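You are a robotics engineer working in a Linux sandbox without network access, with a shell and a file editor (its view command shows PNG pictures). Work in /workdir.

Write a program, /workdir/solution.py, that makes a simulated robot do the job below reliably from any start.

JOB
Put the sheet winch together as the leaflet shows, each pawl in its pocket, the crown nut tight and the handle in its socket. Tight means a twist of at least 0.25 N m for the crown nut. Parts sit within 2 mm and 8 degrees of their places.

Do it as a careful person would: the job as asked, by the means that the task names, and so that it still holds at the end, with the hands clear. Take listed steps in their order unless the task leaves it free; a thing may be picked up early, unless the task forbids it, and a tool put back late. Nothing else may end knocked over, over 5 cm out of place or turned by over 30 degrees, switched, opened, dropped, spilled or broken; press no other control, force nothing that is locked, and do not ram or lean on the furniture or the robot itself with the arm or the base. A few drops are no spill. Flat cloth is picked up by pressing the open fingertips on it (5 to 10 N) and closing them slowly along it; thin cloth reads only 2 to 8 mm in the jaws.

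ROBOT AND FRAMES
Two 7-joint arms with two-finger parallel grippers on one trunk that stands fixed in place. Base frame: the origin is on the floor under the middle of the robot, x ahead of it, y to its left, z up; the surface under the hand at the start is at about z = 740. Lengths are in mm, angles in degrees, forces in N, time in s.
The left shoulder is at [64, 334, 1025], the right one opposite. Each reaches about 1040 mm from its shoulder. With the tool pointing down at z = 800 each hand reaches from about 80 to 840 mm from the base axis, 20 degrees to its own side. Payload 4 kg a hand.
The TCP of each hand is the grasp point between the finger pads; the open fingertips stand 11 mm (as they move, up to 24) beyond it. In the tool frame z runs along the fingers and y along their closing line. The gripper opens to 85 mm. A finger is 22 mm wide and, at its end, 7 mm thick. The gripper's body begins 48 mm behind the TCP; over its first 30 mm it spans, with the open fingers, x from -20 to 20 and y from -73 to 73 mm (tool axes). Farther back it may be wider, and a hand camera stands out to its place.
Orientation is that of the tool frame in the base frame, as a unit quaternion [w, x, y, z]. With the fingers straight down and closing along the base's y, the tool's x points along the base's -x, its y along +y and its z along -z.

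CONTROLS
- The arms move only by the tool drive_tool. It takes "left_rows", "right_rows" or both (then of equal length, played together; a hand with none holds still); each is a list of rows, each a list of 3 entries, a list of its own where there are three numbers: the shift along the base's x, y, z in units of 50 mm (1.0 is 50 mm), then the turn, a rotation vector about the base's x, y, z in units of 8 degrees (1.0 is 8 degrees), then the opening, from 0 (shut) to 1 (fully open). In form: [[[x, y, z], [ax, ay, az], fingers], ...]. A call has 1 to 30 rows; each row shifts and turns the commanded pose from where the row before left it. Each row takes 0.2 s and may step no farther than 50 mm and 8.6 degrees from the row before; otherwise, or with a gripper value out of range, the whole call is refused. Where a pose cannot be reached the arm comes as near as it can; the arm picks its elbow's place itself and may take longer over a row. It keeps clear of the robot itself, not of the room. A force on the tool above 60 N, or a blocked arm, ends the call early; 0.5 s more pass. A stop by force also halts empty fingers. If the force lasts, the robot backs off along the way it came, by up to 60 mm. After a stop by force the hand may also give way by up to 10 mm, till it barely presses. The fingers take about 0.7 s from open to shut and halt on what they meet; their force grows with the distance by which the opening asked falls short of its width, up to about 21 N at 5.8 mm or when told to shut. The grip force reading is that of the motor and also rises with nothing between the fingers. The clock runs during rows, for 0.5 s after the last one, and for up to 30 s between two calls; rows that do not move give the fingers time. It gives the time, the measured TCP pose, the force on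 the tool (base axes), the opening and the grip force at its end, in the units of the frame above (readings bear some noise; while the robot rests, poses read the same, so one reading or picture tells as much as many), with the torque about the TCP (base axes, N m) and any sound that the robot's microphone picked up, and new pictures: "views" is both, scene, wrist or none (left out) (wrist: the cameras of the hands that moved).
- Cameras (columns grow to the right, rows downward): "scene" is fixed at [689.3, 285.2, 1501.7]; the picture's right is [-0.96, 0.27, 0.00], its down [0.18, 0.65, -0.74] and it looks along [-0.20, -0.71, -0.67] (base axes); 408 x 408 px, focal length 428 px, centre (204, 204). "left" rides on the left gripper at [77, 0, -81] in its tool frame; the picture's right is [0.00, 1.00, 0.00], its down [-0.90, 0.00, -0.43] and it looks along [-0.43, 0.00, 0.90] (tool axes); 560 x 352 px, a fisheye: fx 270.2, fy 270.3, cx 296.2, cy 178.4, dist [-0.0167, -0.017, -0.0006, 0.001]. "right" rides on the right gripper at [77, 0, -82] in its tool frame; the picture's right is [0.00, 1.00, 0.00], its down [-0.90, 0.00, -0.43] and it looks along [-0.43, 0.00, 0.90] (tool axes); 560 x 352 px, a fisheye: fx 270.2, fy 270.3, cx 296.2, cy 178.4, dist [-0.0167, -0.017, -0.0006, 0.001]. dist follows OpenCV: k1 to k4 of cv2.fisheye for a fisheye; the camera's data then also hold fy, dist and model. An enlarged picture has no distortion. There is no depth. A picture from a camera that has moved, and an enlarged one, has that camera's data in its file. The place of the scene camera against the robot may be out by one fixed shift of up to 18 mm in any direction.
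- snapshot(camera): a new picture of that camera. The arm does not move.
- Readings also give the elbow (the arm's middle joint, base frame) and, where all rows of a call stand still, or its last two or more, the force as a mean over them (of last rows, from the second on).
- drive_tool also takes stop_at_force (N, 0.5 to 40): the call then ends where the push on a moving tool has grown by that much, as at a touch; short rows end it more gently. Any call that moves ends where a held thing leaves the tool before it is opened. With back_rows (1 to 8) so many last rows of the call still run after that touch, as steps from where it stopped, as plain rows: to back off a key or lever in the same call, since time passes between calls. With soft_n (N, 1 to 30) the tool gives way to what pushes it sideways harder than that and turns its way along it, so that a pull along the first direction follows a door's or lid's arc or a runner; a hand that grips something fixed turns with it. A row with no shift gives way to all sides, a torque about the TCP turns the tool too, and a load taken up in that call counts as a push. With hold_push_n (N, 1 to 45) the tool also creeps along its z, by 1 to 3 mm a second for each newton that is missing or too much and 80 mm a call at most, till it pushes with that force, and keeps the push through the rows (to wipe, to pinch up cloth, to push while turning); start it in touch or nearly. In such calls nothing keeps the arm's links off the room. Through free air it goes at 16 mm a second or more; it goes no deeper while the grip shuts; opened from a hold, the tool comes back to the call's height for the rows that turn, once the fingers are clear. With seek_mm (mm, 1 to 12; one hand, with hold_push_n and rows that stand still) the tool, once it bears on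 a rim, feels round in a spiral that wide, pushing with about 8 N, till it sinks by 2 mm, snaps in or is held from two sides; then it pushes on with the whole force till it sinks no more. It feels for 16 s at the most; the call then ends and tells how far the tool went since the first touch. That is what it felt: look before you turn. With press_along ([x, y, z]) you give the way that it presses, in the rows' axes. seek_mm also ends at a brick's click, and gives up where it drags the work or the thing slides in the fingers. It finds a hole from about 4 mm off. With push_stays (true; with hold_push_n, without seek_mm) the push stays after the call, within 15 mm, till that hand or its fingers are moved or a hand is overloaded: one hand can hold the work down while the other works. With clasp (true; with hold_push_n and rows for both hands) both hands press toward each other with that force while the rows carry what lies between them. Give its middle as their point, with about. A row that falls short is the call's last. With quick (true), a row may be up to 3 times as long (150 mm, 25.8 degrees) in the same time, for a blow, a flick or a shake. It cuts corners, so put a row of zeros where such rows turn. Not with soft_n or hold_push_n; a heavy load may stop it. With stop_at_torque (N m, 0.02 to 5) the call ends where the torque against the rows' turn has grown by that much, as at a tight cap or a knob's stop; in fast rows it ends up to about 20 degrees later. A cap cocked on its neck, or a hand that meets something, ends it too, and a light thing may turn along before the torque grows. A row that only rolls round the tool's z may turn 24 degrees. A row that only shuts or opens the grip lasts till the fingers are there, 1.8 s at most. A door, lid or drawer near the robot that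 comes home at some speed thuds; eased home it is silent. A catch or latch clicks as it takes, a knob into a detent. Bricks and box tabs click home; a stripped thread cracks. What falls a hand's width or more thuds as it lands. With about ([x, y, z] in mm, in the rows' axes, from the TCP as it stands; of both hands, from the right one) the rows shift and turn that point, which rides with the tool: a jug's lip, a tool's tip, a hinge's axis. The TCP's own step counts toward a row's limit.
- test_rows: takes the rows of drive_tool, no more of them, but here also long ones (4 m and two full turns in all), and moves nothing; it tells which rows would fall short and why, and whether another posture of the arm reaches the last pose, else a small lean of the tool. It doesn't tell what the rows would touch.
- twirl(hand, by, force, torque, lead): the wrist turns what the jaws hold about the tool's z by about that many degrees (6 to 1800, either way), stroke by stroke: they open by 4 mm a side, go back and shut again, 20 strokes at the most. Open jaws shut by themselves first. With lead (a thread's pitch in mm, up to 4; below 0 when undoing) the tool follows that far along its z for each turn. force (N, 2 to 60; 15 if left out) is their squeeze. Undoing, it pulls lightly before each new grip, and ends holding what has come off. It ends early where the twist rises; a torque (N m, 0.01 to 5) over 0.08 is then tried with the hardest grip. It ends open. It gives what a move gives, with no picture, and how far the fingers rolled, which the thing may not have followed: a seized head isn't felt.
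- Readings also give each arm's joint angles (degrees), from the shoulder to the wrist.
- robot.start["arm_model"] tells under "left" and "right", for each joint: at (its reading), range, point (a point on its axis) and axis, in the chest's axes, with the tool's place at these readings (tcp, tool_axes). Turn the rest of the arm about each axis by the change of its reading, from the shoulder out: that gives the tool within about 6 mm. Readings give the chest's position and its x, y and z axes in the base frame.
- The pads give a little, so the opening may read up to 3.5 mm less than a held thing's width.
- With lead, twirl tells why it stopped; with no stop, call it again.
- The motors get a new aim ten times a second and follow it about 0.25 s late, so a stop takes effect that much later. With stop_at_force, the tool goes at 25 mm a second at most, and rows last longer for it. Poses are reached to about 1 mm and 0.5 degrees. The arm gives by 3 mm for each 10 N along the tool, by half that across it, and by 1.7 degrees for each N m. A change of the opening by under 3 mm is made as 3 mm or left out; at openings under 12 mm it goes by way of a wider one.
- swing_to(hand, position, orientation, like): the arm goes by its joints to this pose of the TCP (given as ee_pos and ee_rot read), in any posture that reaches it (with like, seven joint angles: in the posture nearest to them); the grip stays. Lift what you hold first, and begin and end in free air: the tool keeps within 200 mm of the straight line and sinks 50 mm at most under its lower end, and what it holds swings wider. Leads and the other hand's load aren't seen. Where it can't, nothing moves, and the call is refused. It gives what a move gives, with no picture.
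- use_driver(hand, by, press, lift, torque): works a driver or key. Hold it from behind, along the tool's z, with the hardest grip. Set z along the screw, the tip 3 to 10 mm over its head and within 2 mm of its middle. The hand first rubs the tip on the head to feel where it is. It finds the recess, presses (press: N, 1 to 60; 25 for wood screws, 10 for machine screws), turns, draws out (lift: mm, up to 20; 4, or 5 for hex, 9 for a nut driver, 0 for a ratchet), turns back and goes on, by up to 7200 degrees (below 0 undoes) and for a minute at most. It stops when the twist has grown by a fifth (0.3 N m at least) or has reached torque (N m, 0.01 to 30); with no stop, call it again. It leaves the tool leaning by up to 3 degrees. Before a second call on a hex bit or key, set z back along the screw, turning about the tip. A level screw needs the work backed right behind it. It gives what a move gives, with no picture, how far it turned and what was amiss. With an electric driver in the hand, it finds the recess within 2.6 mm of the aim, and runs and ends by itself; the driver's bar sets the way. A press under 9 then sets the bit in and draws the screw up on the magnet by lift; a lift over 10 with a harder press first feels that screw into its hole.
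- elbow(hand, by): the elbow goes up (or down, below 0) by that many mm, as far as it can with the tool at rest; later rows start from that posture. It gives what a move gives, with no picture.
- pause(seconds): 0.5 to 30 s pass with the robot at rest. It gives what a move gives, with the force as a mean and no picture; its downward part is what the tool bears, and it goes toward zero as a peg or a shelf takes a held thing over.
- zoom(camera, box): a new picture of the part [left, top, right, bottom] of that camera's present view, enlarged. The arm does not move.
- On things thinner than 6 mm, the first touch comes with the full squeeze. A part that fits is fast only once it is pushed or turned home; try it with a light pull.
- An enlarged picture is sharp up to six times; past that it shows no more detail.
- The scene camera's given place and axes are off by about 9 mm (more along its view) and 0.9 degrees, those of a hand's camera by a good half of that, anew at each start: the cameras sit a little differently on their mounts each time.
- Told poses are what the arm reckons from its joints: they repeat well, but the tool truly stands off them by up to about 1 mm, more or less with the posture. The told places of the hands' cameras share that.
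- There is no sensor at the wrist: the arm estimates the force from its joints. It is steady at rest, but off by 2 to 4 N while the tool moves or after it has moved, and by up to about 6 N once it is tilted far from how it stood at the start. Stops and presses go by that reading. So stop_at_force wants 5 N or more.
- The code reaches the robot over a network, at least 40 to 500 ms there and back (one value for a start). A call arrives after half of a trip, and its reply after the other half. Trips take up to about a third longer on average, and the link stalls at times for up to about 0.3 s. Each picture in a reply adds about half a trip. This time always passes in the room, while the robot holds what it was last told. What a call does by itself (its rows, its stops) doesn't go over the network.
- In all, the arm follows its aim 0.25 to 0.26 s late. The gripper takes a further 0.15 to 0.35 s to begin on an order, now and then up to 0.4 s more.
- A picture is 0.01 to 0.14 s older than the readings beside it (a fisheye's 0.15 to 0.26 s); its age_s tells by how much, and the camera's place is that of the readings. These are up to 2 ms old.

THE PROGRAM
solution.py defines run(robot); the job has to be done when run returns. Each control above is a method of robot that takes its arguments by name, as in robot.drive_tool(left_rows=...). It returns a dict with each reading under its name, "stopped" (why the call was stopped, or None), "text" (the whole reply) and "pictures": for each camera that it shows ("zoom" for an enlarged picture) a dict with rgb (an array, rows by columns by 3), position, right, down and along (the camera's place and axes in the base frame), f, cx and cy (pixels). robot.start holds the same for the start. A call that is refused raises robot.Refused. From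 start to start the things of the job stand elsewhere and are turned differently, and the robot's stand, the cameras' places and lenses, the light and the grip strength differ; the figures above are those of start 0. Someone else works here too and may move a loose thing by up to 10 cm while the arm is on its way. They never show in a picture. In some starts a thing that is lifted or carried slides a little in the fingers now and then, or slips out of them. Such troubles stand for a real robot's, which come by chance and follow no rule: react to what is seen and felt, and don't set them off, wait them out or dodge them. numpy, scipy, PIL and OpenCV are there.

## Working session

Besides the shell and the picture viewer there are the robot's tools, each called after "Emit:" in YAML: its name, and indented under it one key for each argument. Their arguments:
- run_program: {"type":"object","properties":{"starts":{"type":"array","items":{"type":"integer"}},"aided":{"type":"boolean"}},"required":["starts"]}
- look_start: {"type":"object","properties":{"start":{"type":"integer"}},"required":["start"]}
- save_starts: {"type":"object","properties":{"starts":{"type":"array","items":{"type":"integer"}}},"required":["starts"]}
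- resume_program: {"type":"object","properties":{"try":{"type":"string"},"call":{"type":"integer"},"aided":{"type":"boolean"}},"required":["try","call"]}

Start 0 reads:
t: 0.0
left_ee_pos: [456.4, -56.1, 1154.3]
left_ee_rot: [0.002, 0.003, 1.0, -0.001]
left_wrist_force: [0.0, 0.0, 0.0]
left_moment: [0.0, 0.0, 0.0]
left_gripper_width: 85.2
left_grip_force: 0.1
left_joint angles: [43.4, 37.5, -2.5, 32.9, 1.7, 109.3, 135.5]
left_elbow: [249.8, 157.9, 1359.0]
right_ee_pos: [425.4, -607.8, 1065.3]
right_ee_rot: [0.0, 0.0, 1.0, 0.0]
right_wrist_force: [0.0, 0.0, 0.0]
right_moment: [0.0, 0.0, 0.0]
right_gripper_width: 85.2
right_grip_force: 0.0
right_joint angles: [-19.1, 21.4, 27.6, 78.3, -9.8, 82.7, -133.7]
right_elbow: [205.0, -387.2, 1416.0]
chest position: [-0.0, -0.1, 1024.8]
chest axes: [[1.0, 0.0, 0.0], [0.0, 1.0, 0.0], [0.0, 0.0, 1.0]]
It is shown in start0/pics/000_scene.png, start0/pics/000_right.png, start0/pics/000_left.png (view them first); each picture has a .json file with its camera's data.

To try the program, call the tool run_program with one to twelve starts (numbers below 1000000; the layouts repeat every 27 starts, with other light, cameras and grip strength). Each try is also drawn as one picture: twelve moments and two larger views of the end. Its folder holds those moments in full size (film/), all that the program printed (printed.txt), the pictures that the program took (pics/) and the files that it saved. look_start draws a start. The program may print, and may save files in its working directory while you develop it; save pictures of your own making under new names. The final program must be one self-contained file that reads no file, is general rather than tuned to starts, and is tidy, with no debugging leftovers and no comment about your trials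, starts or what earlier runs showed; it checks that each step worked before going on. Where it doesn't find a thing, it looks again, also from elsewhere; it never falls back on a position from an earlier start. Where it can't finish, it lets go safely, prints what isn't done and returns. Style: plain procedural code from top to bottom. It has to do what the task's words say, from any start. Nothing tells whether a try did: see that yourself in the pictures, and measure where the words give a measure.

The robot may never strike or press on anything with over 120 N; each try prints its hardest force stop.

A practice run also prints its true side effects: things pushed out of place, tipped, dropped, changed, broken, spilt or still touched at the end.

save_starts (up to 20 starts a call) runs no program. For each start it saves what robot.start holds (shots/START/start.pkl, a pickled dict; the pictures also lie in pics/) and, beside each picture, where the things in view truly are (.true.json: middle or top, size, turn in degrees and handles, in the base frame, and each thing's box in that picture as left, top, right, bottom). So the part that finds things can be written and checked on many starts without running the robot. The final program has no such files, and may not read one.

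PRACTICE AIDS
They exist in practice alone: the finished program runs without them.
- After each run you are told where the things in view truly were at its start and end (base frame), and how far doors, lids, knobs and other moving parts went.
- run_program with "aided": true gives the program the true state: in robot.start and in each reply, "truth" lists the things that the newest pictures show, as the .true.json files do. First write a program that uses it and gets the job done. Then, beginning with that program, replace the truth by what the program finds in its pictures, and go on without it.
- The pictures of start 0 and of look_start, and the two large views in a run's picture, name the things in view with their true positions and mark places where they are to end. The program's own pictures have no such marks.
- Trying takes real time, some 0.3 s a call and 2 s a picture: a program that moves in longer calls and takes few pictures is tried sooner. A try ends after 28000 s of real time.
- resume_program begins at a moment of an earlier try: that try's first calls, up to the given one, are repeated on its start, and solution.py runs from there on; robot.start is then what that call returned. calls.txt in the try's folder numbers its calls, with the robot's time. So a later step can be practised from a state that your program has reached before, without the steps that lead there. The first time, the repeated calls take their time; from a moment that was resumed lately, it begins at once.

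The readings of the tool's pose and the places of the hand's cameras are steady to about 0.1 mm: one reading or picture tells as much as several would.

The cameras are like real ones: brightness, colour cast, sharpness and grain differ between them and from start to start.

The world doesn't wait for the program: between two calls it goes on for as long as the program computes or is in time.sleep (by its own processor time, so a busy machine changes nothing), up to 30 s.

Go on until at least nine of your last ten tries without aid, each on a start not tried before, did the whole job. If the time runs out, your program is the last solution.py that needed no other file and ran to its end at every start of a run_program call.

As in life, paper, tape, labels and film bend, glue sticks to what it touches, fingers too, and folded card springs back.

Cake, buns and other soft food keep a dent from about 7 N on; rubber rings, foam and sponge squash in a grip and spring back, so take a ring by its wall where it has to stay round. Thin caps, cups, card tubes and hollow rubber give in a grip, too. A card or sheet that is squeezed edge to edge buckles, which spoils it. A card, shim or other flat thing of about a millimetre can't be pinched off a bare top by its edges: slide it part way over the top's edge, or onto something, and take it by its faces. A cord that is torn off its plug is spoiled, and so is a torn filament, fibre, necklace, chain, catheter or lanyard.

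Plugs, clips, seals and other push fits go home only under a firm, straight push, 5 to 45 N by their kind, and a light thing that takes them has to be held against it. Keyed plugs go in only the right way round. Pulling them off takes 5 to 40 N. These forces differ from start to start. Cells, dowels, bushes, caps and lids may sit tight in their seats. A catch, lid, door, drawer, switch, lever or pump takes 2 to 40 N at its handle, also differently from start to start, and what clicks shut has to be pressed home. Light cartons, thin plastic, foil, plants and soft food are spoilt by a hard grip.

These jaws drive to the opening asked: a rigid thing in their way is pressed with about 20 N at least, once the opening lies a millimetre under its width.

```bash
cd /workdir; ls -laR . | head -50; cat start0/pics/*.json; nproc; free -g; python3 -c "import cv2, scipy, numpy; print(cv2.__version__, scipy.__version__, numpy.__version__)"
```

```text
.:
total 16
drwxr-xr-x  4 agent agent 4096 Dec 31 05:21 .
drwxr-xr-x 22 root  root  4096 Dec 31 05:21 ..
drwxr-xr-x  2 agent agent 4096 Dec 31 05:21 pics
drwxr-xr-x  3 agent agent 4096 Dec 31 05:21 start0

./pics:
total 8
drwxr-xr-x 2 agent agent 4096 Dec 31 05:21 .
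drwxr-xr-x 4 agent agent 4096 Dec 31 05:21 ..

./start0:
total 12
drwxr-xr-x 3 agent agent 4096 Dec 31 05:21 .
drwxr-xr-x 4 agent agent 4096 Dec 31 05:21 ..
drwxr-xr-x 2 agent agent 4096 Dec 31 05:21 pics

./start0/pics:
total 832
drwxr-xr-x 2 agent agent   4096 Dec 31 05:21 .
drwxr-xr-x 3 agent agent   4096 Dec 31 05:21 ..
-rw-r--r-- 1 agent agent    271 Jan  1  1970 000_left.json
-rw-r--r-- 1 agent agent 258623 Jan  1  1970 000_left.png
-rw-r--r-- 1 agent agent    271 Jan  1  1970 000_right.json
-rw-r--r-- 1 agent agent 282297 Jan  1  1970 000_right.png
-rw-r--r-- 1 agent agent    195 Jan  1  1970 000_scene.json
-rw-r--r-- 1 agent agent 285504 Jan  1  1970 000_scene.png
{"position": [378.9, -55.1, 1236.2], "right": [0.0062, 1.0, -0.0023], "down": [0.9012, -0.0046, 0.4333], "along": [0.4333, -0.0048, -0.9012], "f": 270.2, "cx": 296.2, "cy": 178.4, "fy": 270.3, "dist": [-0.0167, -0.017, -0.0006, 0.001], "model": "fisheye", "age_s": 0.175}{"position": [348.4, -607.0, 1145.8], "right": [0.0012, 1.0, -0.0004], "down": [0.9028, -0.0008, 0.4301], "along": [0.4301, -0.0008, -0.9028], "f": 270.2, "cx": 296.2, "cy": 178.4, "fy": 270.3, "dist": [-0.0167, -0.017, -0.0006, 0.001], "model": "fisheye", "age_s": 0.16}{"position": [689.3, 285.2, 1501.7], "right": [-0.9626, 0.2711, 0.0], "down": [0.1819, 0.6458, -0.7415], "along": [-0.201, -0.7138, -0.6709], "f": 428.5, "cx": 204.0, "cy": 204.0, "age_s": 0.104}2
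               total        used        free      shared  buff/cache   available
Mem:               3           0           3           0           0           3
Swap:              0           0           0
4.12.0 1.16.1 2.3.5
```

View /workdir/start0/pics/000_scene.png

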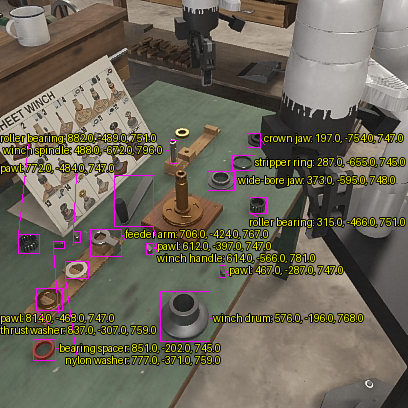

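View /workdir/start0/pics/000_right.png

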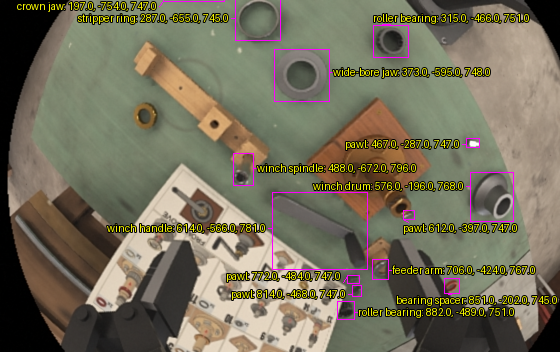

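View /workdir/start0/pics/000_left.png

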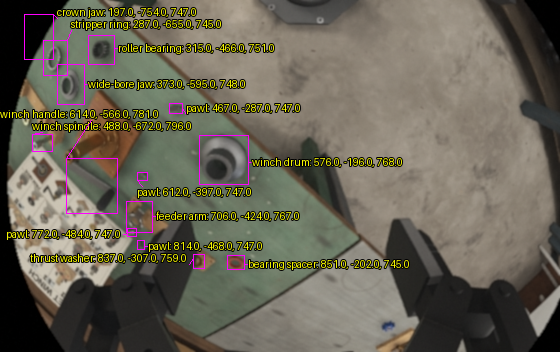

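Emit:
save_starts:
  starts: [0,1,2,3,4,5,6,7,8,9,10,11]

```text
shots/0: start.pkl, pics/000_scene.true.json, pics/000_right.true.json, pics/000_left.true.json
shots/1: start.pkl, pics/000_scene.true.json, pics/000_right.true.json, pics/000_left.true.json
shots/2: start.pkl, pics/000_scene.true.json, pics/000_right.true.json, pics/000_left.true.json
shots/3: start.pkl, pics/000_scene.true.json, pics/000_right.true.json, pics/000_left.true.json
shots/4: start.pkl, pics/000_scene.true.json, pics/000_right.true.json, pics/000_left.true.json
shots/5: start.pkl, pics/000_scene.true.json, pics/000_right.true.json, pics/000_left.true.json
shots/6: start.pkl, pics/000_scene.true.json, pics/000_right.true.json, pics/000_left.true.json
shots/7: start.pkl, pics/000_scene.true.json, pics/000_right.true.json, pics/000_left.true.json
shots/8: start.pkl, pics/000_scene.true.json, pics/000_right.true.json, pics/000_left.true.json
shots/9: start.pkl, pics/000_scene.true.json, pics/000_right.true.json, pics/000_left.true.json
shots/10: start.pkl, pics/000_scene.true.json, pics/000_right.true.json, pics/000_left.true.json
shots/11: start.pkl, pics/000_scene.true.json, pics/000_right.true.json, pics/000_left.true.json
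```

Emit:
look_start:
  start: 0

```text
t: 0.0
left_ee_pos: [456.4, -56.1, 1154.3]
left_ee_rot: [0.002, 0.003, 1.0, -0.001]
left_wrist_force: [0.0, 0.0, 0.0]
left_moment: [0.0, 0.0, 0.0]
left_gripper_width: 85.2
left_grip_force: 0.1
left_joint angles: [43.4, 37.5, -2.5, 32.9, 1.7, 109.3, 135.5]
left_elbow: [249.8, 157.9, 1359.0]
right_ee_pos: [425.4, -607.8, 1065.3]
right_ee_rot: [0.0, 0.0, 1.0, 0.0]
right_wrist_force: [0.0, 0.0, 0.0]
right_moment: [0.0, 0.0, 0.0]
right_gripper_width: 85.2
right_grip_force: 0.0
right_joint angles: [-19.1, 21.4, 27.6, 78.3, -9.8, 82.7, -133.7]
right_elbow: [205.0, -387.2, 1416.0]
chest position: [-0.0, -0.1, 1024.8]
chest axes: [[1.0, 0.0, 0.0], [0.0, 1.0, 0.0], [0.0, 0.0, 1.0]]
pictures: runs/002_start0/pics/000_scene.png, runs/002_start0/pics/000_right.png, runs/002_start0/pics/000_left.png
```

```bash
cd /workdir; cat shots/0/pics/000_scene.true.json; echo; echo; cat shots/0/pics/000_right.true.json; echo; python3 -c "
import pickle
d=pickle.load(open('shots/0/start.pkl','rb'))
for k,v in d.items():
    if k!='pictures': print(k, v)
for k,v in d['pictures'].items():
    print(k, {a:(b if a!='rgb' else b.shape) for a,b in v.items()})
"
```

```text
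{"time_s": 0.0, "things": [{"name": "pawl", "centre": [467.0, -287.0, 747.0], "size": [12.0, 23.0, 15.0], "yaw": 0.0, "tilt": 0, "foot_top_z": [740.0, 755.0], "box": [219, 265, 225, 277]}, {"name": "pawl", "centre": [814.0, -468.0, 747.0], "size": [12.0, 23.0, 15.0], "yaw": 65.0, "tilt": 0, "foot_top_z": [740.0, 755.0], "box": [53, 241, 64, 248]}, {"name": "pawl", "centre": [612.0, -397.0, 747.0], "size": [12.0, 23.0, 15.0], "yaw": -167.0, "tilt": 0, "foot_top_z": [740.0, 755.0], "box": [146, 243, 153, 254]}, {"name": "pawl", "centre": [772.0, -484.0, 747.0], "size": [12.0, 23.0, 15.0], "yaw": 15.0, "tilt": 0, "foot_top_z": [740.0, 755.0], "box": [73, 231, 80, 242]}, {"name": "winch spindle", "centre": [488.0, -672.0, 796.0], "size": [20.0, 20.0, 97.0], "yaw": -135.0, "tilt": 0, "foot_top_z": [748.0, 845.0], "box": [169, 140, 177, 163]}, {"name": "thrust washer", "centre": [837.0, -307.0, 759.0], "size": [51.0, 51.0, 4.0], "yaw": -129.0, "tilt": 0, "foot_top_z": [757.0, 761.0], "box": [36, 288, 62, 310]}, {"name": "roller bearing", "centre": [315.0, -466.0, 751.0], "size": [41.0, 41.0, 22.0], "yaw": 125.0, "tilt": 0, "foot_top_z": [740.0, 762.0], "box": [249, 197, 266, 213]}, {"name": "bearing spacer", "centre": [851.0, -202.0, 745.0], "size": [39.0, 39.0, 10.0], "yaw": -2.0, "tilt": 0, "foot_top_z": [740.0, 750.0], "box": [33, 339, 55, 360]}, {"name": "roller bearing", "centre": [882.0, -489.0, 751.0], "size": [41.0, 41.0, 22.0], "yaw": -18.0, "tilt": 0, "foot_top_z": [740.0, 762.0], "box": [18, 234, 39, 253]}, {"name": "winch drum", "centre": [576.0, -196.0, 768.0], "size": [98.0, 98.0, 57.0], "yaw": -67.0, "tilt": 0, "foot_top_z": [740.0, 797.0], "box": [160, 291, 209, 341]}, {"name": "wide-bore jaw", "centre": [373.0, -595.0, 748.0], "size": [76.0, 76.0, 16.0], "yaw":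 -158.0, "tilt": 0, "foot_top_z": [740.0, 756.0], "box": [207, 171, 234, 190]}, {"name": "stripper ring", "centre": [287.0, -655.0, 745.0], "size": [60.0, 60.0, 10.0], "yaw": 148.0, "tilt": 0, "foot_top_z": [740.0, 750.0], "box": [232, 155, 253, 170]}, {"name": "crown jaw", "centre": [197.0, -754.0, 747.0], "size": [76.0, 76.0, 14.0], "yaw": -99.0, "tilt": 0, "foot_top_z": [740.0, 754.0], "box": [247, 133, 260, 147]}, {"name": "nylon washer", "centre": [777.0, -371.0, 759.0], "size": [48.0, 48.0, 4.0], "yaw": -134.0, "tilt": 0, "foot_top_z": [757.0, 761.0], "box": [65, 261, 88, 278]}, {"name": "feeder arm", "centre": [706.0, -424.0, 767.0], "size": [46.0, 70.0, 35.0], "yaw": -135.0, "tilt": 0, "foot_top_z": [750.0, 785.0], "box": [90, 229, 121, 256]}, {"name": "winch handle", "centre": [614.0, -566.0, 781.0], "size": [178.0, 28.0, 96.0], "yaw": 57.0, "tilt": 6, "foot_top_z": [723.0, 838.0], "box": [114, 175, 153, 226]}]}

{"time_s": 0.0, "things": [{"name": "pawl", "centre": [467.0, -287.0, 747.0], "size": [12.0, 23.0, 15.0], "yaw": 0.0, "tilt": 0, "foot_top_z": [740.0, 755.0], "box": [466, 138, 479, 147]}, {"name": "pawl", "centre": [814.0, -468.0, 747.0], "size": [12.0, 23.0, 15.0], "yaw": 65.0, "tilt": 0, "foot_top_z": [740.0, 755.0], "box": [352, 285, 361, 296]}, {"name": "pawl", "centre": [612.0, -397.0, 747.0], "size": [12.0, 23.0, 15.0], "yaw": -167.0, "tilt": 0, "foot_top_z": [740.0, 755.0], "box": [403, 210, 414, 219]}, {"name": "pawl", "centre": [772.0, -484.0, 747.0], "size": [12.0, 23.0, 15.0], "yaw": 15.0, "tilt": 0, "foot_top_z": [740.0, 755.0], "box": [347, 275, 359, 283]}, {"name": "winch spindle", "centre": [488.0, -672.0, 796.0], "size": [20.0, 20.0, 97.0], "yaw": -135.0, "tilt": 0, "foot_top_z": [748.0, 845.0], "box": [233, 153, 253, 185]}, {"name": "thrust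 washer", "centre": [837.0, -307.0, 759.0], "size": [51.0, 51.0, 4.0], "yaw": -129.0, "tilt": 0, "foot_top_z": [757.0, 761.0]}, {"name": "roller bearing", "centre": [315.0, -466.0, 751.0], "size": [41.0, 41.0, 22.0], "yaw": 125.0, "tilt": 0, "foot_top_z": [740.0, 762.0], "box": [373, 25, 408, 57]}, {"name": "bearing spacer", "centre": [851.0, -202.0, 745.0], "size": [39.0, 39.0, 10.0], "yaw": -2.0, "tilt": 0, "foot_top_z": [740.0, 750.0], "box": [444, 278, 459, 293]}, {"name": "roller bearing", "centre": [882.0, -489.0, 751.0], "size": [41.0, 41.0, 22.0], "yaw": -18.0, "tilt": 0, "foot_top_z": [740.0, 762.0], "box": [337, 301, 354, 319]}, {"name": "winch drum", "centre": [576.0, -196.0, 768.0], "size": [98.0, 98.0, 57.0], "yaw": -67.0, "tilt": 0, "foot_top_z": [740.0, 797.0], "box": [470, 172, 513, 221]}, {"name": "wide-bore jaw", "centre": [373.0, -595.0, 748.0], "size": [76.0, 76.0, 16.0], "yaw": -158.0, "tilt": 0, "foot_top_z": [740.0, 756.0], "box": [274, 49, 329, 101]}, {"name": "stripper ring", "centre": [287.0, -655.0, 745.0], "size": [60.0, 60.0, 10.0], "yaw": 148.0, "tilt": 0, "foot_top_z": [740.0, 750.0], "box": [235, -2, 280, 40]}, {"name": "crown jaw", "centre": [197.0, -754.0, 747.0], "size": [76.0, 76.0, 14.0], "yaw": -99.0, "tilt": 0, "foot_top_z": [740.0, 754.0], "box": [163, -52, 224, 1]}, {"name": "nylon washer", "centre": [777.0, -371.0, 759.0], "size": [48.0, 48.0, 4.0], "yaw": -134.0, "tilt": 0, "foot_top_z": [757.0, 761.0]}, {"name": "feeder arm", "centre": [706.0, -424.0, 767.0], "size": [46.0, 70.0, 35.0], "yaw": -135.0, "tilt": 0, "foot_top_z": [750.0, 785.0], "box": [372, 259, 388, 279]}, {"name": "winch handle", "centre": [614.0, -566.0, 781.0], "size": [178.0, 28.0, 96.0], "yaw": 57.0, "tilt": 6, "foot_top_z": [723.0, 838.0], "box": [272, 192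, 367, 269]}]}
stopped None
text t: 0.0
left_ee_pos: [456.4, -56.1, 1154.3]
left_ee_rot: [0.002, 0.003, 1.0, -0.001]
left_wrist_force: [0.0, 0.0, 0.0]
left_moment: [0.0, 0.0, 0.0]
left_gripper_width: 85.2
left_grip_force: 0.1
left_joint angles: [43.4, 37.5, -2.5, 32.9, 1.7, 109.3, 135.5]
left_elbow: [249.8, 157.9, 1359.0]
right_ee_pos: [425.4, -607.8, 1065.3]
right_ee_rot: [0.0, 0.0, 1.0, 0.0]
right_wrist_force: [0.0, 0.0, 0.0]
right_moment: [0.0, 0.0, 0.0]
right_gripper_width: 85.2
right_grip_force: 0.0
right_joint angles: [-19.1, 21.4, 27.6, 78.3, -9.8, 82.7, -133.7]
right_elbow: [205.0, -387.2, 1416.0]
chest position: [-0.0, -0.1, 1024.8]
chest axes: [[1.0, 0.0, 0.0], [0.0, 1.0, 0.0], [0.0, 0.0, 1.0]]
t 0.0
left_ee_pos [456.4, -56.1, 1154.3]
left_ee_rot [0.002, 0.003, 1.0, -0.001]
left_wrist_force [0.0, 0.0, 0.0]
left_moment [0.0, 0.0, 0.0]
left_gripper_width 85.2
left_grip_force 0.1
left_joint angles [43.4, 37.5, -2.5, 32.9, 1.7, 109.3, 135.5]
left_elbow [249.8, 157.9, 1359.0]
right_ee_pos [425.4, -607.8, 1065.3]
right_ee_rot [0.0, 0.0, 1.0, 0.0]
right_wrist_force [0.0, 0.0, 0.0]
right_moment [0.0, 0.0, 0.0]
right_gripper_width 85.2
right_grip_force 0.0
right_joint angles [-19.1, 21.4, 27.6, 78.3, -9.8, 82.7, -133.7]
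right_elbow [205.0, -387.2, 1416.0]
chest position [-0.0, -0.1, 1024.8]
chest axes [[1.0, 0.0, 0.0], [0.0, 1.0, 0.0], [0.0, 0.0, 1.0]]
arm_model {'left': {'at': [43.35, 37.55, -2.48, 32.93, 1.66, 109.34, 135.51], 'range': [[-175.0, 175.0], [-126.0, 126.0], [-175.0, 175.0], [2.0, 145.0], [-175.0, 175.0], [-117.0, 117.0], [-175.0, 175.0]], 'point': [[60.0, 330.0, -128.4], [63.7, 333.9, 0.0], [161.3, 250.5, 166.8], [250.0, 158.0, 333.8], [384.9, 15.2, 403.7], [455.6, -55.3, 439.1], [456.0, -55.7, 271.6]], 'axis': [[0.0, 0.0, -1.0], [0.6865, 0.7271, 0.0], [0.4431, -0.4184, 0.7929], [0.7108, 0.7029, -0.0263], [0.6689, -0.6638, 0.3345], [0.7042, 0.71, 0.0009], [0.0032, -0.0019, -1.0]], 'slides': [False, False, False, False, False, False, False], 'tcp': [456.5, -56.0, 129.6], 'tool_axes': [[-1.0, 0.0047, -0.0032], [0.0048, 1.0, -0.0019], [0.0032, -0.0019, -1.0]]}, 'right': {'at': [-19.14, 21.37, 27.58, 78.28, -9.79, 82.72, -133.67], 'range': [[-175.0, 175.0], [-126.0, 126.0], [-175.0, 175.0], [2.0, 145.0], [-175.0, 175.0], [-117.0, 117.0], [-175.0, 175.0]], 'point': [[60.0, -330.0, -128.4], [58.2, -335.1, 0.0], [128.6, -366.2, 195.9], [205.5, -386.9, 390.8], [352.6, -532.0, 363.2], [425.3, -607.9, 349.7], [425.4, -607.8, 182.3]], 'axis': [[0.0, 0.0, 1.0], [0.3278, 0.9447, 0.0], [-0.3443, 0.1194, -0.9312], [0.6979, 0.696, -0.1687], [-0.6849, 0.7175, 0.127], [0.7234, 0.6905, -0.0001], [0.0002, -0.0001, 1.0]], 'slides': [False, False, False, False, False, False, False], 'tcp': [425.4, -607.8, 40.2], 'tool_axes': [[-1.0, 0.0, 0.0002], [0.0, 1.0, 0.0001], [-0.0002, 0.0001, -1.0]]}}
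scene {'position': array([ 689.3,  285.2, 1501.7]), 'right': array([-0.9626,  0.2711,  0.    ]), 'down': array([ 0.1819,  0.6458, -0.7415]), 'along': array([-0.201 , -0.7138, -0.6709]), 'f': 428.5, 'cx': 204.0, 'cy': 204.0, 'age_s': 0.104, 'rgb': (408, 408, 3)}
right {'position': array([ 348.4, -607. , 1145.8]), 'right': array([ 1.2e-03,  1.0e+00, -4.0e-04]), 'down': array([ 9.028e-01, -8.000e-04,  4.301e-01]), 'along': array([ 4.301e-01, -8.000e-04, -9.028e-01]), 'f': 270.2, 'cx': 296.2, 'cy': 178.4, 'fy': 270.3, 'dist': array([-0.0167, -0.017 , -0.0006,  0.001 ]), 'model': 'fisheye', 'age_s': 0.16, 'rgb': (352, 560, 3)}
left {'position': array([ 378.9,  -55.1, 1236.2]), 'right': array([ 0.0062,  1.    , -0.0023]), 'down': array([ 0.9012, -0.0046,  0.4333]), 'along': array([ 0.4333, -0.0048, -0.9012]), 'f': 270.2, 'cx': 296.2, 'cy': 178.4, 'fy': 270.3, 'dist': array([-0.0167, -0.017 , -0.0006,  0.001 ]), 'model': 'fisheye', 'age_s': 0.175, 'rgb': (352, 560, 3)}
```

```bash
cd /workdir; mkdir -p tmp; python3 -c "
import pickle, numpy as np
from PIL import Image
ims=[]
for s in range(12):
    d=pickle.load(open(f'shots/{s}/start.pkl','rb'))
    ims.append(d['pictures']['scene']['rgb']); print(s, ims[-1].shape, d['pictures']['scene']['position'], d['left_ee_pos'], d['right_ee_pos'], d['pictures']['left']['rgb'].shape)
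H=max(i.shape[0] for i in ims); W=max(i.shape[1] for i in ims)
o=np.zeros((H*3,W*4,3),np.uint8)
for k,i in enumerate(ims): o[k//4*H:k//4*H+i.shape[0],k%4*W:k%4*W+i.shape[1]]=i
Image.fromarray(o).save('tmp/scenes.png')
"
```

```text
0 (408, 408, 3) [ 689.3  285.2 1501.7] [456.4, -56.1, 1154.3] [425.4, -607.8, 1065.3] (352, 560, 3)
1 (408, 408, 3) [-222.8  806.6 1535.5] [390.4, 490.8, 1144.4] [374.9, 32.3, 1022.4] (352, 560, 3)
2 (408, 408, 3) [ 833.9 -417.4 1919.1] [415.5, 594.8, 1044.9] [374.1, 38.3, 1093.4] (352, 560, 3)
3 (408, 408, 3) [ 483.  -629.7 1668.3] [431.1, 160.3, 1133.0] [419.4, -188.3, 1136.8] (352, 560, 3)
4 (408, 408, 3) [  53.9  940.3 1610.8] [434.2, 149.1, 1098.1] [429.7, -163.7, 1079.7] (352, 560, 3)
5 (408, 408, 3) [  211.6 -1296.8  2023.4] [448.2, 307.8, 1043.9] [449.6, -96.8, 1069.9] (352, 560, 3)
6 (408, 408, 3) [  56.8 -942.5 1705.4] [477.3, 259.7, 1060.2] [446.8, -109.1, 1110.8] (352, 560, 3)
7 (408, 408, 3) [  360.  -1106.3  1574.3] [405.6, 216.3, 1114.8] [412.1, -204.0, 1135.3] (352, 560, 3)
8 (408, 408, 3) [ 357.   661.9 1710.1] [390.3, 244.6, 1131.7] [449.5, -96.1, 1043.1] (352, 560, 3)
9 (408, 408, 3) [ -44.2 -815.5 1692.6] [420.6, 187.2, 1127.7] [415.4, -197.4, 1140.4] (352, 560, 3)
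10 (408, 408, 3) [ 244.   727.6 1394.3] [429.0, 165.7, 1113.7] [428.8, -167.1, 1085.0] (352, 560, 3)
11 (408, 408, 3) [ 373.1  597.7 1511.4] [369.3, 70.1, 1142.6] [404.6, -219.0, 1123.6] (352, 560, 3)
```

View /workdir/tmp/scenes.png

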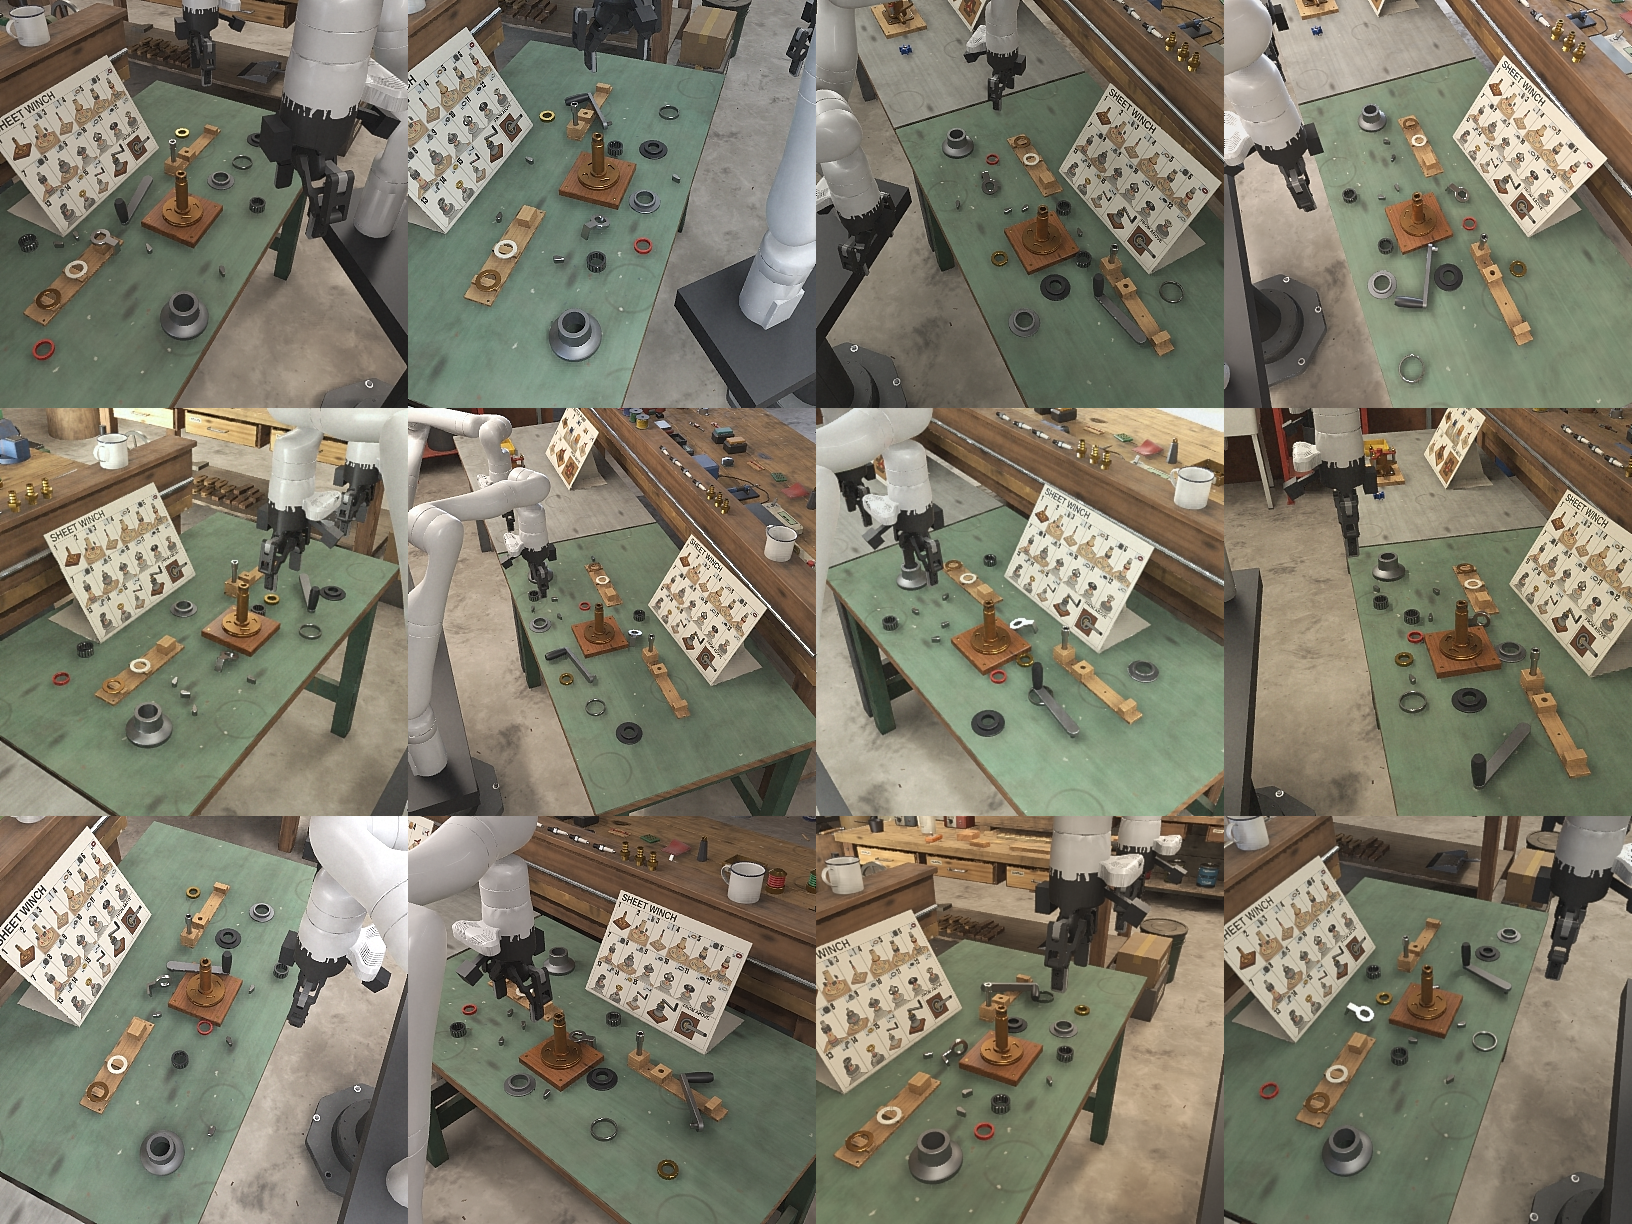

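Emit:
save_starts:
  starts: [12,13,14,15,16,17,18,19,20,21,22,23,24,25,26,27,28]

```text
shots/12: start.pkl, pics/000_scene.true.json, pics/000_right.true.json, pics/000_left.true.json
shots/13: start.pkl, pics/000_scene.true.json, pics/000_right.true.json, pics/000_left.true.json
shots/14: start.pkl, pics/000_scene.true.json, pics/000_right.true.json, pics/000_left.true.json
shots/15: start.pkl, pics/000_scene.true.json, pics/000_right.true.json, pics/000_left.true.json
shots/16: start.pkl, pics/000_scene.true.json, pics/000_right.true.json, pics/000_left.true.json
shots/17: start.pkl, pics/000_scene.true.json, pics/000_right.true.json, pics/000_left.true.json
shots/18: start.pkl, pics/000_scene.true.json, pics/000_right.true.json, pics/000_left.true.json
shots/19: start.pkl, pics/000_scene.true.json, pics/000_right.true.json, pics/000_left.true.json
shots/20: start.pkl, pics/000_scene.true.json, pics/000_right.true.json, pics/000_left.true.json
shots/21: start.pkl, pics/000_scene.true.json, pics/000_right.true.json, pics/000_left.true.json
shots/22: start.pkl, pics/000_scene.true.json, pics/000_right.true.json, pics/000_left.true.json
shots/23: start.pkl, pics/000_scene.true.json, pics/000_right.true.json, pics/000_left.true.json
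shots/24: start.pkl, pics/000_scene.true.json, pics/000_right.true.json, pics/000_left.true.json
shots/25: start.pkl, pics/000_scene.true.json, pics/000_right.true.json, pics/000_left.true.json
shots/26: start.pkl, pics/000_scene.true.json, pics/000_right.true.json, pics/000_left.true.json
shots/27: start.pkl, pics/000_scene.true.json, pics/000_right.true.json, pics/000_left.true.json
shots/28: start.pkl, pics/000_scene.true.json, pics/000_right.true.json, pics/000_left.true.json
```

```bash
cd /workdir; cat > tmp/truths.py <<'E'
import json,glob,sys,numpy as np
def truth(s):
    out=[]
    for c in ['scene','right','left']:
        for t in json.load(open(f'/workdir/shots/{s}/pics/000_{c}.true.json'))['things']:
            if not any(t['name']==o['name'] and t.get('centre')==o.get('centre') for o in out): out.append(t)
    return out
if __name__=='__main__':
    from collections import defaultdict
    D=defaultdict(list)
    for s in range(29):
        for t in truth(s): D[t['name']].append((s,t))
    for n,l in D.items():
        print(n,len(l), set(tuple(t['size']) for s,t in l), set(k for s,t in l for k in t))
        if n in ('winch handle','feeder arm'):
            for s,t in l: print('   ',s,t['centre'],t['yaw'],t['tilt'],t['foot_top_z'])
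        else:
            print('   ',sorted(set((t['tilt'],t['foot_top_z'][1]-t['foot_top_z'][0]) for s,t in l)))
E
python3 tmp/truths.py
```

```text
pawl 115 {(12.0, 23.0, 15.0)} {'box', 'yaw', 'centre', 'size', 'tilt', 'foot_top_z', 'name'}
    [(0, 15.0)]
winch spindle 29 {(20.0, 20.0, 97.0)} {'box', 'yaw', 'centre', 'size', 'tilt', 'foot_top_z', 'name'}
    [(0, 97.0)]
thrust washer 29 {(51.0, 51.0, 4.0)} {'box', 'yaw', 'centre', 'size', 'tilt', 'foot_top_z', 'name'}
    [(0, 4.0)]
roller bearing 58 {(41.0, 41.0, 22.0)} {'box', 'yaw', 'centre', 'size', 'tilt', 'foot_top_z', 'name'}
    [(0, 22.0)]
bearing spacer 29 {(39.0, 39.0, 10.0)} {'box', 'yaw', 'centre', 'size', 'tilt', 'foot_top_z', 'name'}
    [(0, 10.0)]
winch drum 29 {(98.0, 98.0, 57.0)} {'box', 'yaw', 'centre', 'size', 'tilt', 'foot_top_z', 'name'}
    [(0, 57.0)]
wide-bore jaw 29 {(76.0, 76.0, 16.0)} {'box', 'yaw', 'centre', 'size', 'tilt', 'foot_top_z', 'name'}
    [(0, 16.0)]
stripper ring 29 {(60.0, 60.0, 10.0)} {'box', 'yaw', 'centre', 'size', 'tilt', 'foot_top_z', 'name'}
    [(0, 10.0), (0, 11.0)]
crown jaw 29 {(76.0, 76.0, 14.0)} {'box', 'yaw', 'centre', 'size', 'tilt', 'foot_top_z', 'name'}
    [(0, 14.0)]
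nylon washer 29 {(48.0, 48.0, 4.0)} {'box', 'yaw', 'centre', 'size', 'tilt', 'foot_top_z', 'name'}
    [(0, 4.0), (22, 22.0)]
feeder arm 29 {(46.0, 70.0, 35.0)} {'box', 'yaw', 'centre', 'size', 'tilt', 'foot_top_z', 'name'}
    0 [706.0, -424.0, 767.0] -135.0 0 [750.0, 785.0]
    1 [380.0, 546.0, 745.0] -158.0 22 [716.0, 774.0]
    2 [376.0, 547.0, 745.0] -140.0 22 [716.0, 774.0]
    3 [793.0, -81.0, 745.0] -146.0 22 [716.0, 774.0]
    4 [612.0, 51.0, 745.0] -177.0 22 [716.0, 774.0]
    5 [757.0, -75.0, 745.0] -33.0 22 [716.0, 774.0]
    6 [762.0, -25.0, 745.0] 33.0 22 [716.0, 774.0]
    7 [713.0, 11.0, 759.0] 147.0 90 [727.0, 791.0]
    8 [767.0, 106.0, 759.0] 34.0 90 [727.0, 791.0]
    9 [727.0, -26.0, 755.0] 22.0 5 [734.0, 775.0]
    10 [747.0, 18.0, 759.0] 57.0 90 [727.0, 791.0]
    11 [807.0, -51.0, 745.0] 92.0 22 [716.0, 774.0]
    12 [578.0, 96.0, 745.0] -180.0 22 [716.0, 774.0]
    13 [511.0, 859.0, 745.0] 57.0 22 [716.0, 774.0]
    14 [535.0, 694.0, 749.0] 124.0 15 [723.0, 775.0]
    15 [624.0, 37.0, 745.0] 92.0 22 [716.0, 774.0]
    16 [651.0, 322.0, 745.0] -88.0 22 [716.0, 774.0]
    17 [532.0, 333.0, 745.0] 29.0 22 [716.0, 774.0]
    18 [654.0, -466.0, 745.0] -104.0 22 [716.0, 774.0]
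    19 [804.0, 30.0, 750.0] 24.0 39 [715.0, 786.0]
    20 [809.0, 143.0, 745.0] -4.0 22 [714.0, 776.0]
    21 [622.0, 13.0, 745.0] 106.0 22 [716.0, 774.0]
    22 [688.0, 127.0, 757.0] -163.0 180 [740.0, 775.0]
    23 [898.0, 245.0, 745.0] -24.0 22 [716.0, 774.0]
    24 [730.0, 76.0, 760.0] -109.0 53 [728.0, 791.0]
    25 [604.0, 403.0, 745.0] 17.0 22 [716.0, 774.0]
    26 [881.0, 338.0, 745.0] 139.0 22 [716.0, 774.0]
    27 [706.0, -424.0, 767.0] -135.0 0 [750.0, 785.0]
    28 [380.0, 546.0, 745.0] -158.0 22 [716.0, 774.0]
winch handle 29 {(178.0, 28.0, 96.0)} {'box', 'yaw', 'centre', 'size', 'tilt', 'foot_top_z', 'name'}
    0 [614.0, -566.0, 781.0] 57.0 6 [723.0, 838.0]
    1 [769.0, 390.0, 758.0] -8.0 95 [738.0, 778.0]
    2 [826.0, 255.0, 781.0] 144.0 6 [723.0, 838.0]
    3 [590.0, -277.0, 754.0] -117.0 86 [736.0, 773.0]
    4 [586.0, -336.0, 781.0] 126.0 6 [723.0, 838.0]
    5 [516.0, -137.0, 754.0] 101.0 86 [736.0, 773.0]
    6 [637.0, -302.0, 784.0] 82.0 3 [732.0, 837.0]
    7 [641.0, -413.0, 781.0] -142.0 6 [723.0, 838.0]
    8 [697.0, 15.0, 792.0] -163.0 0 [744.0, 840.0]
    9 [765.0, -373.0, 758.0] 51.0 95 [738.0, 778.0]
    10 [770.0, -307.0, 762.0] -155.0 89 [744.0, 779.0]
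    11 [544.0, -309.0, 781.0] -27.0 6 [723.0, 838.0]
    12 [763.0, -361.0, 782.0] -9.0 5 [727.0, 837.0]
    13 [892.0, 281.0, 800.0] 124.0 0 [752.0, 848.0]
    14 [632.0, 516.0, 790.0] -92.0 2 [739.0, 841.0]
    15 [830.0, -592.0, 754.0] 62.0 86 [736.0, 773.0]
    16 [534.0, -325.0, 781.0] 107.0 6 [723.0, 838.0]
    17 [584.0, -479.0, 781.0] -160.0 6 [723.0, 838.0]
    18 [622.0, -634.0, 781.0] 66.0 6 [723.0, 838.0]
    19 [639.0, -381.0, 781.0] -92.0 6 [723.0, 838.0]
    20 [601.0, -181.0, 781.0] -46.0 6 [723.0, 838.0]
    21 [744.0, -363.0, 800.0] 180.0 20 [724.0, 876.0]
    22 [768.0, -274.0, 758.0] -133.0 95 [738.0, 778.0]
    23 [838.0, -67.0, 781.0] -80.0 6 [723.0, 838.0]
    24 [633.0, -395.0, 781.0] 2.0 6 [723.0, 838.0]
    25 [710.0, -251.0, 796.0] -1.0 6 [739.0, 853.0]
    26 [577.0, -310.0, 754.0] -121.0 86 [736.0, 773.0]
    27 [614.0, -566.0, 781.0] 57.0 6 [723.0, 838.0]
    28 [770.0, 390.0, 758.0] -8.0 95 [738.0, 778.0]
crown nut 1 {(44.0, 44.0, 11.0)} {'box', 'yaw', 'centre', 'size', 'tilt', 'foot_top_z', 'name'}
    [(0, 11.0)]
```

```bash
cd /workdir; cat > solution.py <<'E'
import numpy as np, pickle, time
def run(robot):
    for cam,box in [('scene',[170,65,350,245]),('scene',[175,70,265,160]),('scene',[255,80,345,170]),('scene',[175,130,265,220]),('scene',[240,150,330,240]),('right',[100,150,400,350]),('left',[200,100,400,250])]:
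        t=time.time()
        r=robot.zoom(camera=cam,box=box)
        p=r['pictures']['zoom']
        print(time.time()-t, r.keys(), r['text'], {k:(v if k!='rgb' else v.shape) for k,v in p.items()})
    print(robot.start.get('truth'))
    print([m for m in dir(robot) if not m.startswith('_')])
E
```

```text
(no output)
```

Emit:
run_program:
  starts: [9]
  aided: true

```text
start 9: the program ran to its end; ended at 2 s after 7 calls; force stops 0; side effects: none; picture: runs/004_start9/film.png
truly, at the start (base frame, mm): pawl middle [543.0, -92.0, 747.0], turned 109.0 degrees; pawl middle [591.0, 133.0, 747.0], turned -58.0 degrees; pawl middle [683.0, 208.0, 747.0], turned -70.0 degrees; pawl middle [672.0, 141.0, 747.0], turned 140.0 degrees; winch spindle middle [770.0, -180.0, 796.0], turned -90.0 degrees; thrust washer middle [763.0, 332.0, 759.0], turned -87.0 degrees; roller bearing middle [854.0, -20.0, 751.0], turned -144.0 degrees; bearing spacer middle [616.0, 304.0, 745.0], turned -58.0 degrees; roller bearing middle [540.0, 248.0, 751.0], turned -160.0 degrees; winch drum middle [939.0, 284.0, 768.0], turned 54.0 degrees; wide-bore jaw middle [524.0, -18.0, 748.0], turned -111.0 degrees; stripper ring middle [559.0, -260.0, 745.0], turned -144.0 degrees; crown jaw middle [672.0, -148.0, 747.0], turned -69.0 degrees; nylon washer middle [766.0, 245.0, 759.0], turned -90.0 degrees; feeder arm middle [727.0, -26.0, 755.0], turned 22.0 degrees; winch handle middle [765.0, -373.0, 758.0], turned 51.0 degrees
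truly, at the end (base frame, mm): pawl middle [543.0, -92.0, 747.0], turned 109.0 degrees; pawl middle [591.0, 133.0, 747.0], turned -58.0 degrees; pawl middle [683.0, 208.0, 747.0], turned -70.0 degrees; pawl middle [672.0, 141.0, 747.0], turned 140.0 degrees; winch spindle middle [770.0, -180.0, 796.0], turned -90.0 degrees; thrust washer middle [763.0, 332.0, 759.0], turned -87.0 degrees; roller bearing middle [854.0, -20.0, 751.0], turned -144.0 degrees; bearing spacer middle [616.0, 304.0, 745.0], turned -58.0 degrees; roller bearing middle [540.0, 248.0, 751.0], turned -160.0 degrees; winch drum middle [939.0, 284.0, 768.0], turned 54.0 degrees; wide-bore jaw middle [524.0, -18.0, 748.0], turned -111.0 degrees; stripper ring middle [559.0, -260.0, 745.0], turned -144.0 degrees; crown jaw middle [672.0, -148.0, 747.0], turned -69.0 degrees; nylon washer middle [766.0, 245.0, 759.0], turned -90.0 degrees; feeder arm middle [727.0, -26.0, 755.0], turned 22.0 degrees; winch handle middle [765.0, -373.0, 758.0], turned 51.0 degrees
,  187.2, 1210. ]), 'right': array([ 0.0013,  1.    , -0.0025]), 'down': array([ 0.9037, -0.    ,  0.4282]), 'along': array([ 0.4282, -0.0028, -0.9037]), 'f': 695.9, 'cx': 268.0, 'cy': 290.0, 'age_s': 0.224, 'rgb': (560, 560, 3)}
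[{'name': 'pawl', 'centre': [543.0, -92.0, 747.0], 'size': [12.0, 23.0, 15.0], 'yaw': 109.0, 'tilt': 0, 'foot_top_z': [740.0, 755.0]}, {'name': 'pawl', 'centre': [591.0, 133.0, 747.0], 'size': [12.0, 23.0, 15.0], 'yaw': -58.0, 'tilt': 0, 'foot_top_z': [740.0, 755.0]}, {'name': 'pawl', 'centre': [683.0, 208.0, 747.0], 'size': [12.0, 23.0, 15.0], 'yaw': -70.0, 'tilt': 0, 'foot_top_z': [740.0, 755.0]}, {'name': 'pawl', 'centre': [672.0, 141.0, 747.0], 'size': [12.0, 23.0, 15.0], 'yaw': 140.0, 'tilt': 0, 'foot_top_z': [740.0, 755.0]}, {'name': 'winch spindle', 'centre': [770.0, -180.0, 796.0], 'size': [20.0, 20.0, 97.0], 'yaw': -90.0, 'tilt': 0, 'foot_top_z': [748.0, 845.0]}, {'name': 'thrust washer', 'centre': [763.0, 332.0, 759.0], 'size': [51.0, 51.0, 4.0], 'yaw': -87.0, 'tilt': 0, 'foot_top_z': [757.0, 761.0]}, {'name': 'roller bearing', 'centre': [854.0, -20.0, 751.0], 'size': [41.0, 41.0, 22.0], 'yaw': -144.0, 'tilt': 0, 'foot_top_z': [740.0, 762.0]}, {'name': 'bearing spacer', 'centre': [616.0, 304.0, 745.0], 'size': [39.0, 39.0, 10.0], 'yaw': -58.0, 'tilt': 0, 'foot_top_z': [740.0, 750.0]}, {'name': 'roller bearing', 'centre': [540.0, 248.0, 751.0], 'size': [41.0, 41.0, 22.0], 'yaw': -160.0, 'tilt': 0, 'foot_top_z': [740.0, 762.0]}, {'name': 'winch drum', 'centre': [939.0, 284.0, 768.0], 'size': [98.0, 98.0, 57.0], 'yaw': 54.0, 'tilt': 0, 'foot_top_z': [740.0, 797.0]}, {'name': 'wide-bore jaw', 'centre': [524.0, -18.0, 748.0], 'size': [76.0, 76.0, 16.0], 'yaw': -111.0, 'tilt': 0, 'foot_top_z': [740.0, 756.0]}, {'name': 'stripper ring', 'centre': [559.0, -260.0, 745.0], 'size': [60.0, 60.0, 10.0], 'yaw': -144.0, 'tilt': 0, 'foot_top_z': [740.0, 750.0]}, {'name': 'crown jaw', 'centre': [672.0, -148.0, 747.0], 'size': [76.0, 76.0, 14.0], 'yaw': -69.0, 'tilt': 0, 'foot_top_z':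 [740.0, 754.0]}, {'name': 'nylon washer', 'centre': [766.0, 245.0, 759.0], 'size': [48.0, 48.0, 4.0], 'yaw': -90.0, 'tilt': 0, 'foot_top_z': [757.0, 761.0]}, {'name': 'feeder arm', 'centre': [727.0, -26.0, 755.0], 'size': [46.0, 70.0, 35.0], 'yaw': 22.0, 'tilt': 5, 'foot_top_z': [734.0, 775.0]}, {'name': 'winch handle', 'centre': [765.0, -373.0, 758.0], 'size': [178.0, 28.0, 96.0], 'yaw': 51.0, 'tilt': 95, 'foot_top_z': [738.0, 778.0]}]
['Refused', 'start']
```

```bash
cd /workdir; ls -R runs/004_start9; head -c 3000 runs/004_start9/printed.txt; cat runs/004_start9/calls.txt
```

```text
runs/004_start9:
calls.txt
film
film.png
pics
printed.txt
solution.py

runs/004_start9/film:
00_0s.png
01_0s.png
02_0s.png
03_0s.png
04_0s.png
05_0s.png
06_2s.png
07_2s.png
08_2s.png
09_2s.png
10_2s.png
11_2s.png

runs/004_start9/pics:
000_left.json
000_left.png
000_right.json
000_right.png
000_scene.json
000_scene.png
001_zoom.json
001_zoom.png
002_zoom.json
002_zoom.png
003_zoom.json
003_zoom.png
004_zoom.json
004_zoom.png
005_zoom.json
005_zoom.png
006_zoom.json
006_zoom.png
007_zoom.json
007_zoom.png
0.352125883102417 dict_keys(['stopped', 'text', '2.27 times; it has an f, cx and cy of its own', 'truth', 'pictures']) 2.27 times; it has an f, cx and cy of its own {'position': array([ -44.2, -815.5, 1692.6]), 'right': array([ 0.6683, -0.7439,  0.    ]), 'down': array([-0.4665, -0.4191, -0.7789]), 'along': array([ 0.5794,  0.5206, -0.6271]), 'f': 1270.4, 'cx': 77.1, 'cy': 315.1, 'age_s': 0.121, 'rgb': (408, 408, 3)}
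0.3378598690032959 dict_keys(['stopped', 'text', '4.53 times; it has an f, cx and cy of its own', 'truth', 'pictures']) 4.53 times; it has an f, cx and cy of its own {'position': array([ -44.2, -815.5, 1692.6]), 'right': array([ 0.6683, -0.7439,  0.    ]), 'down': array([-0.4665, -0.4191, -0.7789]), 'along': array([ 0.5794,  0.5206, -0.6271]), 'f': 2540.9, 'cx': 131.5, 'cy': 607.5, 'age_s': 0.127, 'rgb': (408, 408, 3)}
0.2941710948944092 dict_keys(['stopped', 'text', '4.53 times; it has an f, cx and cy of its own', 'truth', 'pictures']) 4.53 times; it has an f, cx and cy of its own {'position': array([ -44.2, -815.5, 1692.6]), 'right': array([ 0.6683, -0.7439,  0.    ]), 'down': array([-0.4665, -0.4191, -0.7789]), 'along': array([ 0.5794,  0.5206, -0.6271]), 'f': 2540.9, 'cx': -231.2, 'cy': 562.1, 'age_s': 0.133, 'rgb': (408, 408, 3)}
0.3149430751800537 dict_keys(['stopped', 'text', '4.53 times; it has an f, cx and cy of its own', 'truth', 'pictures']) 4.53 times; it has an f, cx and cy of its own {'position': array([ -44.2, -815.5, 1692.6]), 'right': array([ 0.6683, -0.7439,  0.    ]), 'down': array([-0.4665, -0.4191, -0.7789]), 'along': array([ 0.5794,  0.5206, -0.6271]), 'f': 2540.9, 'cx': 131.5, 'cy': 335.5, 'age_s': 0.129, 'rgb': (408, 408, 3)}
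0.3100898265838623 dict_keys(['stopped', 'text', '4.53 times; it has an f, cx and cy of its own', 'truth', 'pictures']) 4.53 times; it has an f, cx and cy of its own {'position': array([ -44.2, -815.5, 1692.6]), 'right': array([ 0.6683, -0.7439,  0.    ]), 'down': array([-0.4665, -0.4191, -0.7789]), 'along': array([ 0.5794,  0.5206, -0.6271]), 'f': 2540.9, 'cx': -163.2, 'cy': 244.8, 'age_s': 0.101, 'rgb': (408, 408, 3)}
0.6914370059967041 dict_keys(['stopped', 'text', '1.25 times; it has an f, cx and cy of its own', 'truth', 'pictures']) 1.25 times; it has an f, cx and cy of its own {'position': array([ 338.4, -198. , 1221.1]), 'right': array([0.0011, 1.    , 0.0033]), 'down': array([ 0.9018, -0.0023,  0.4322]), 'along': array([ 0.4322,  0.0025, -0.9018]), 'f': 339.1, 'cx': 395.2, 'cy': 129.3, 'age_s': 0.246, 'rgb': (560, 560, 3)}
0.5465042591094971 dict_keys(['stopped', 'text', '2.58 times; it has an f, cx and cy of its own', 'truth', 'pictures']) 2.58 times; it has an f, cx and cy of its own {'position': array([ 344.5,  187.2, 1210. ]), 'right': array([ 0.0013,  1.    , -0.0025]), 'down': array([ 0.9037, -0.    ,  0.4282]), 'along': array([ 0.4282, -0.0028, -0.9037]), 'f': 695.9, 'cx': 268.0, 'cy': 290.0, 'age_s': 0.224, 'rgb': (560, 560, 3)}
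[{'name': 'pawl', 'centre': [543.0, -92.0, 71 0.1 s zoom
2 0.3 s zoom
3 0.6 s zoom
4 0.8 s zoom
5 1.0 s zoom
6 1.3 s zoom
7 1.5 s zoom
```

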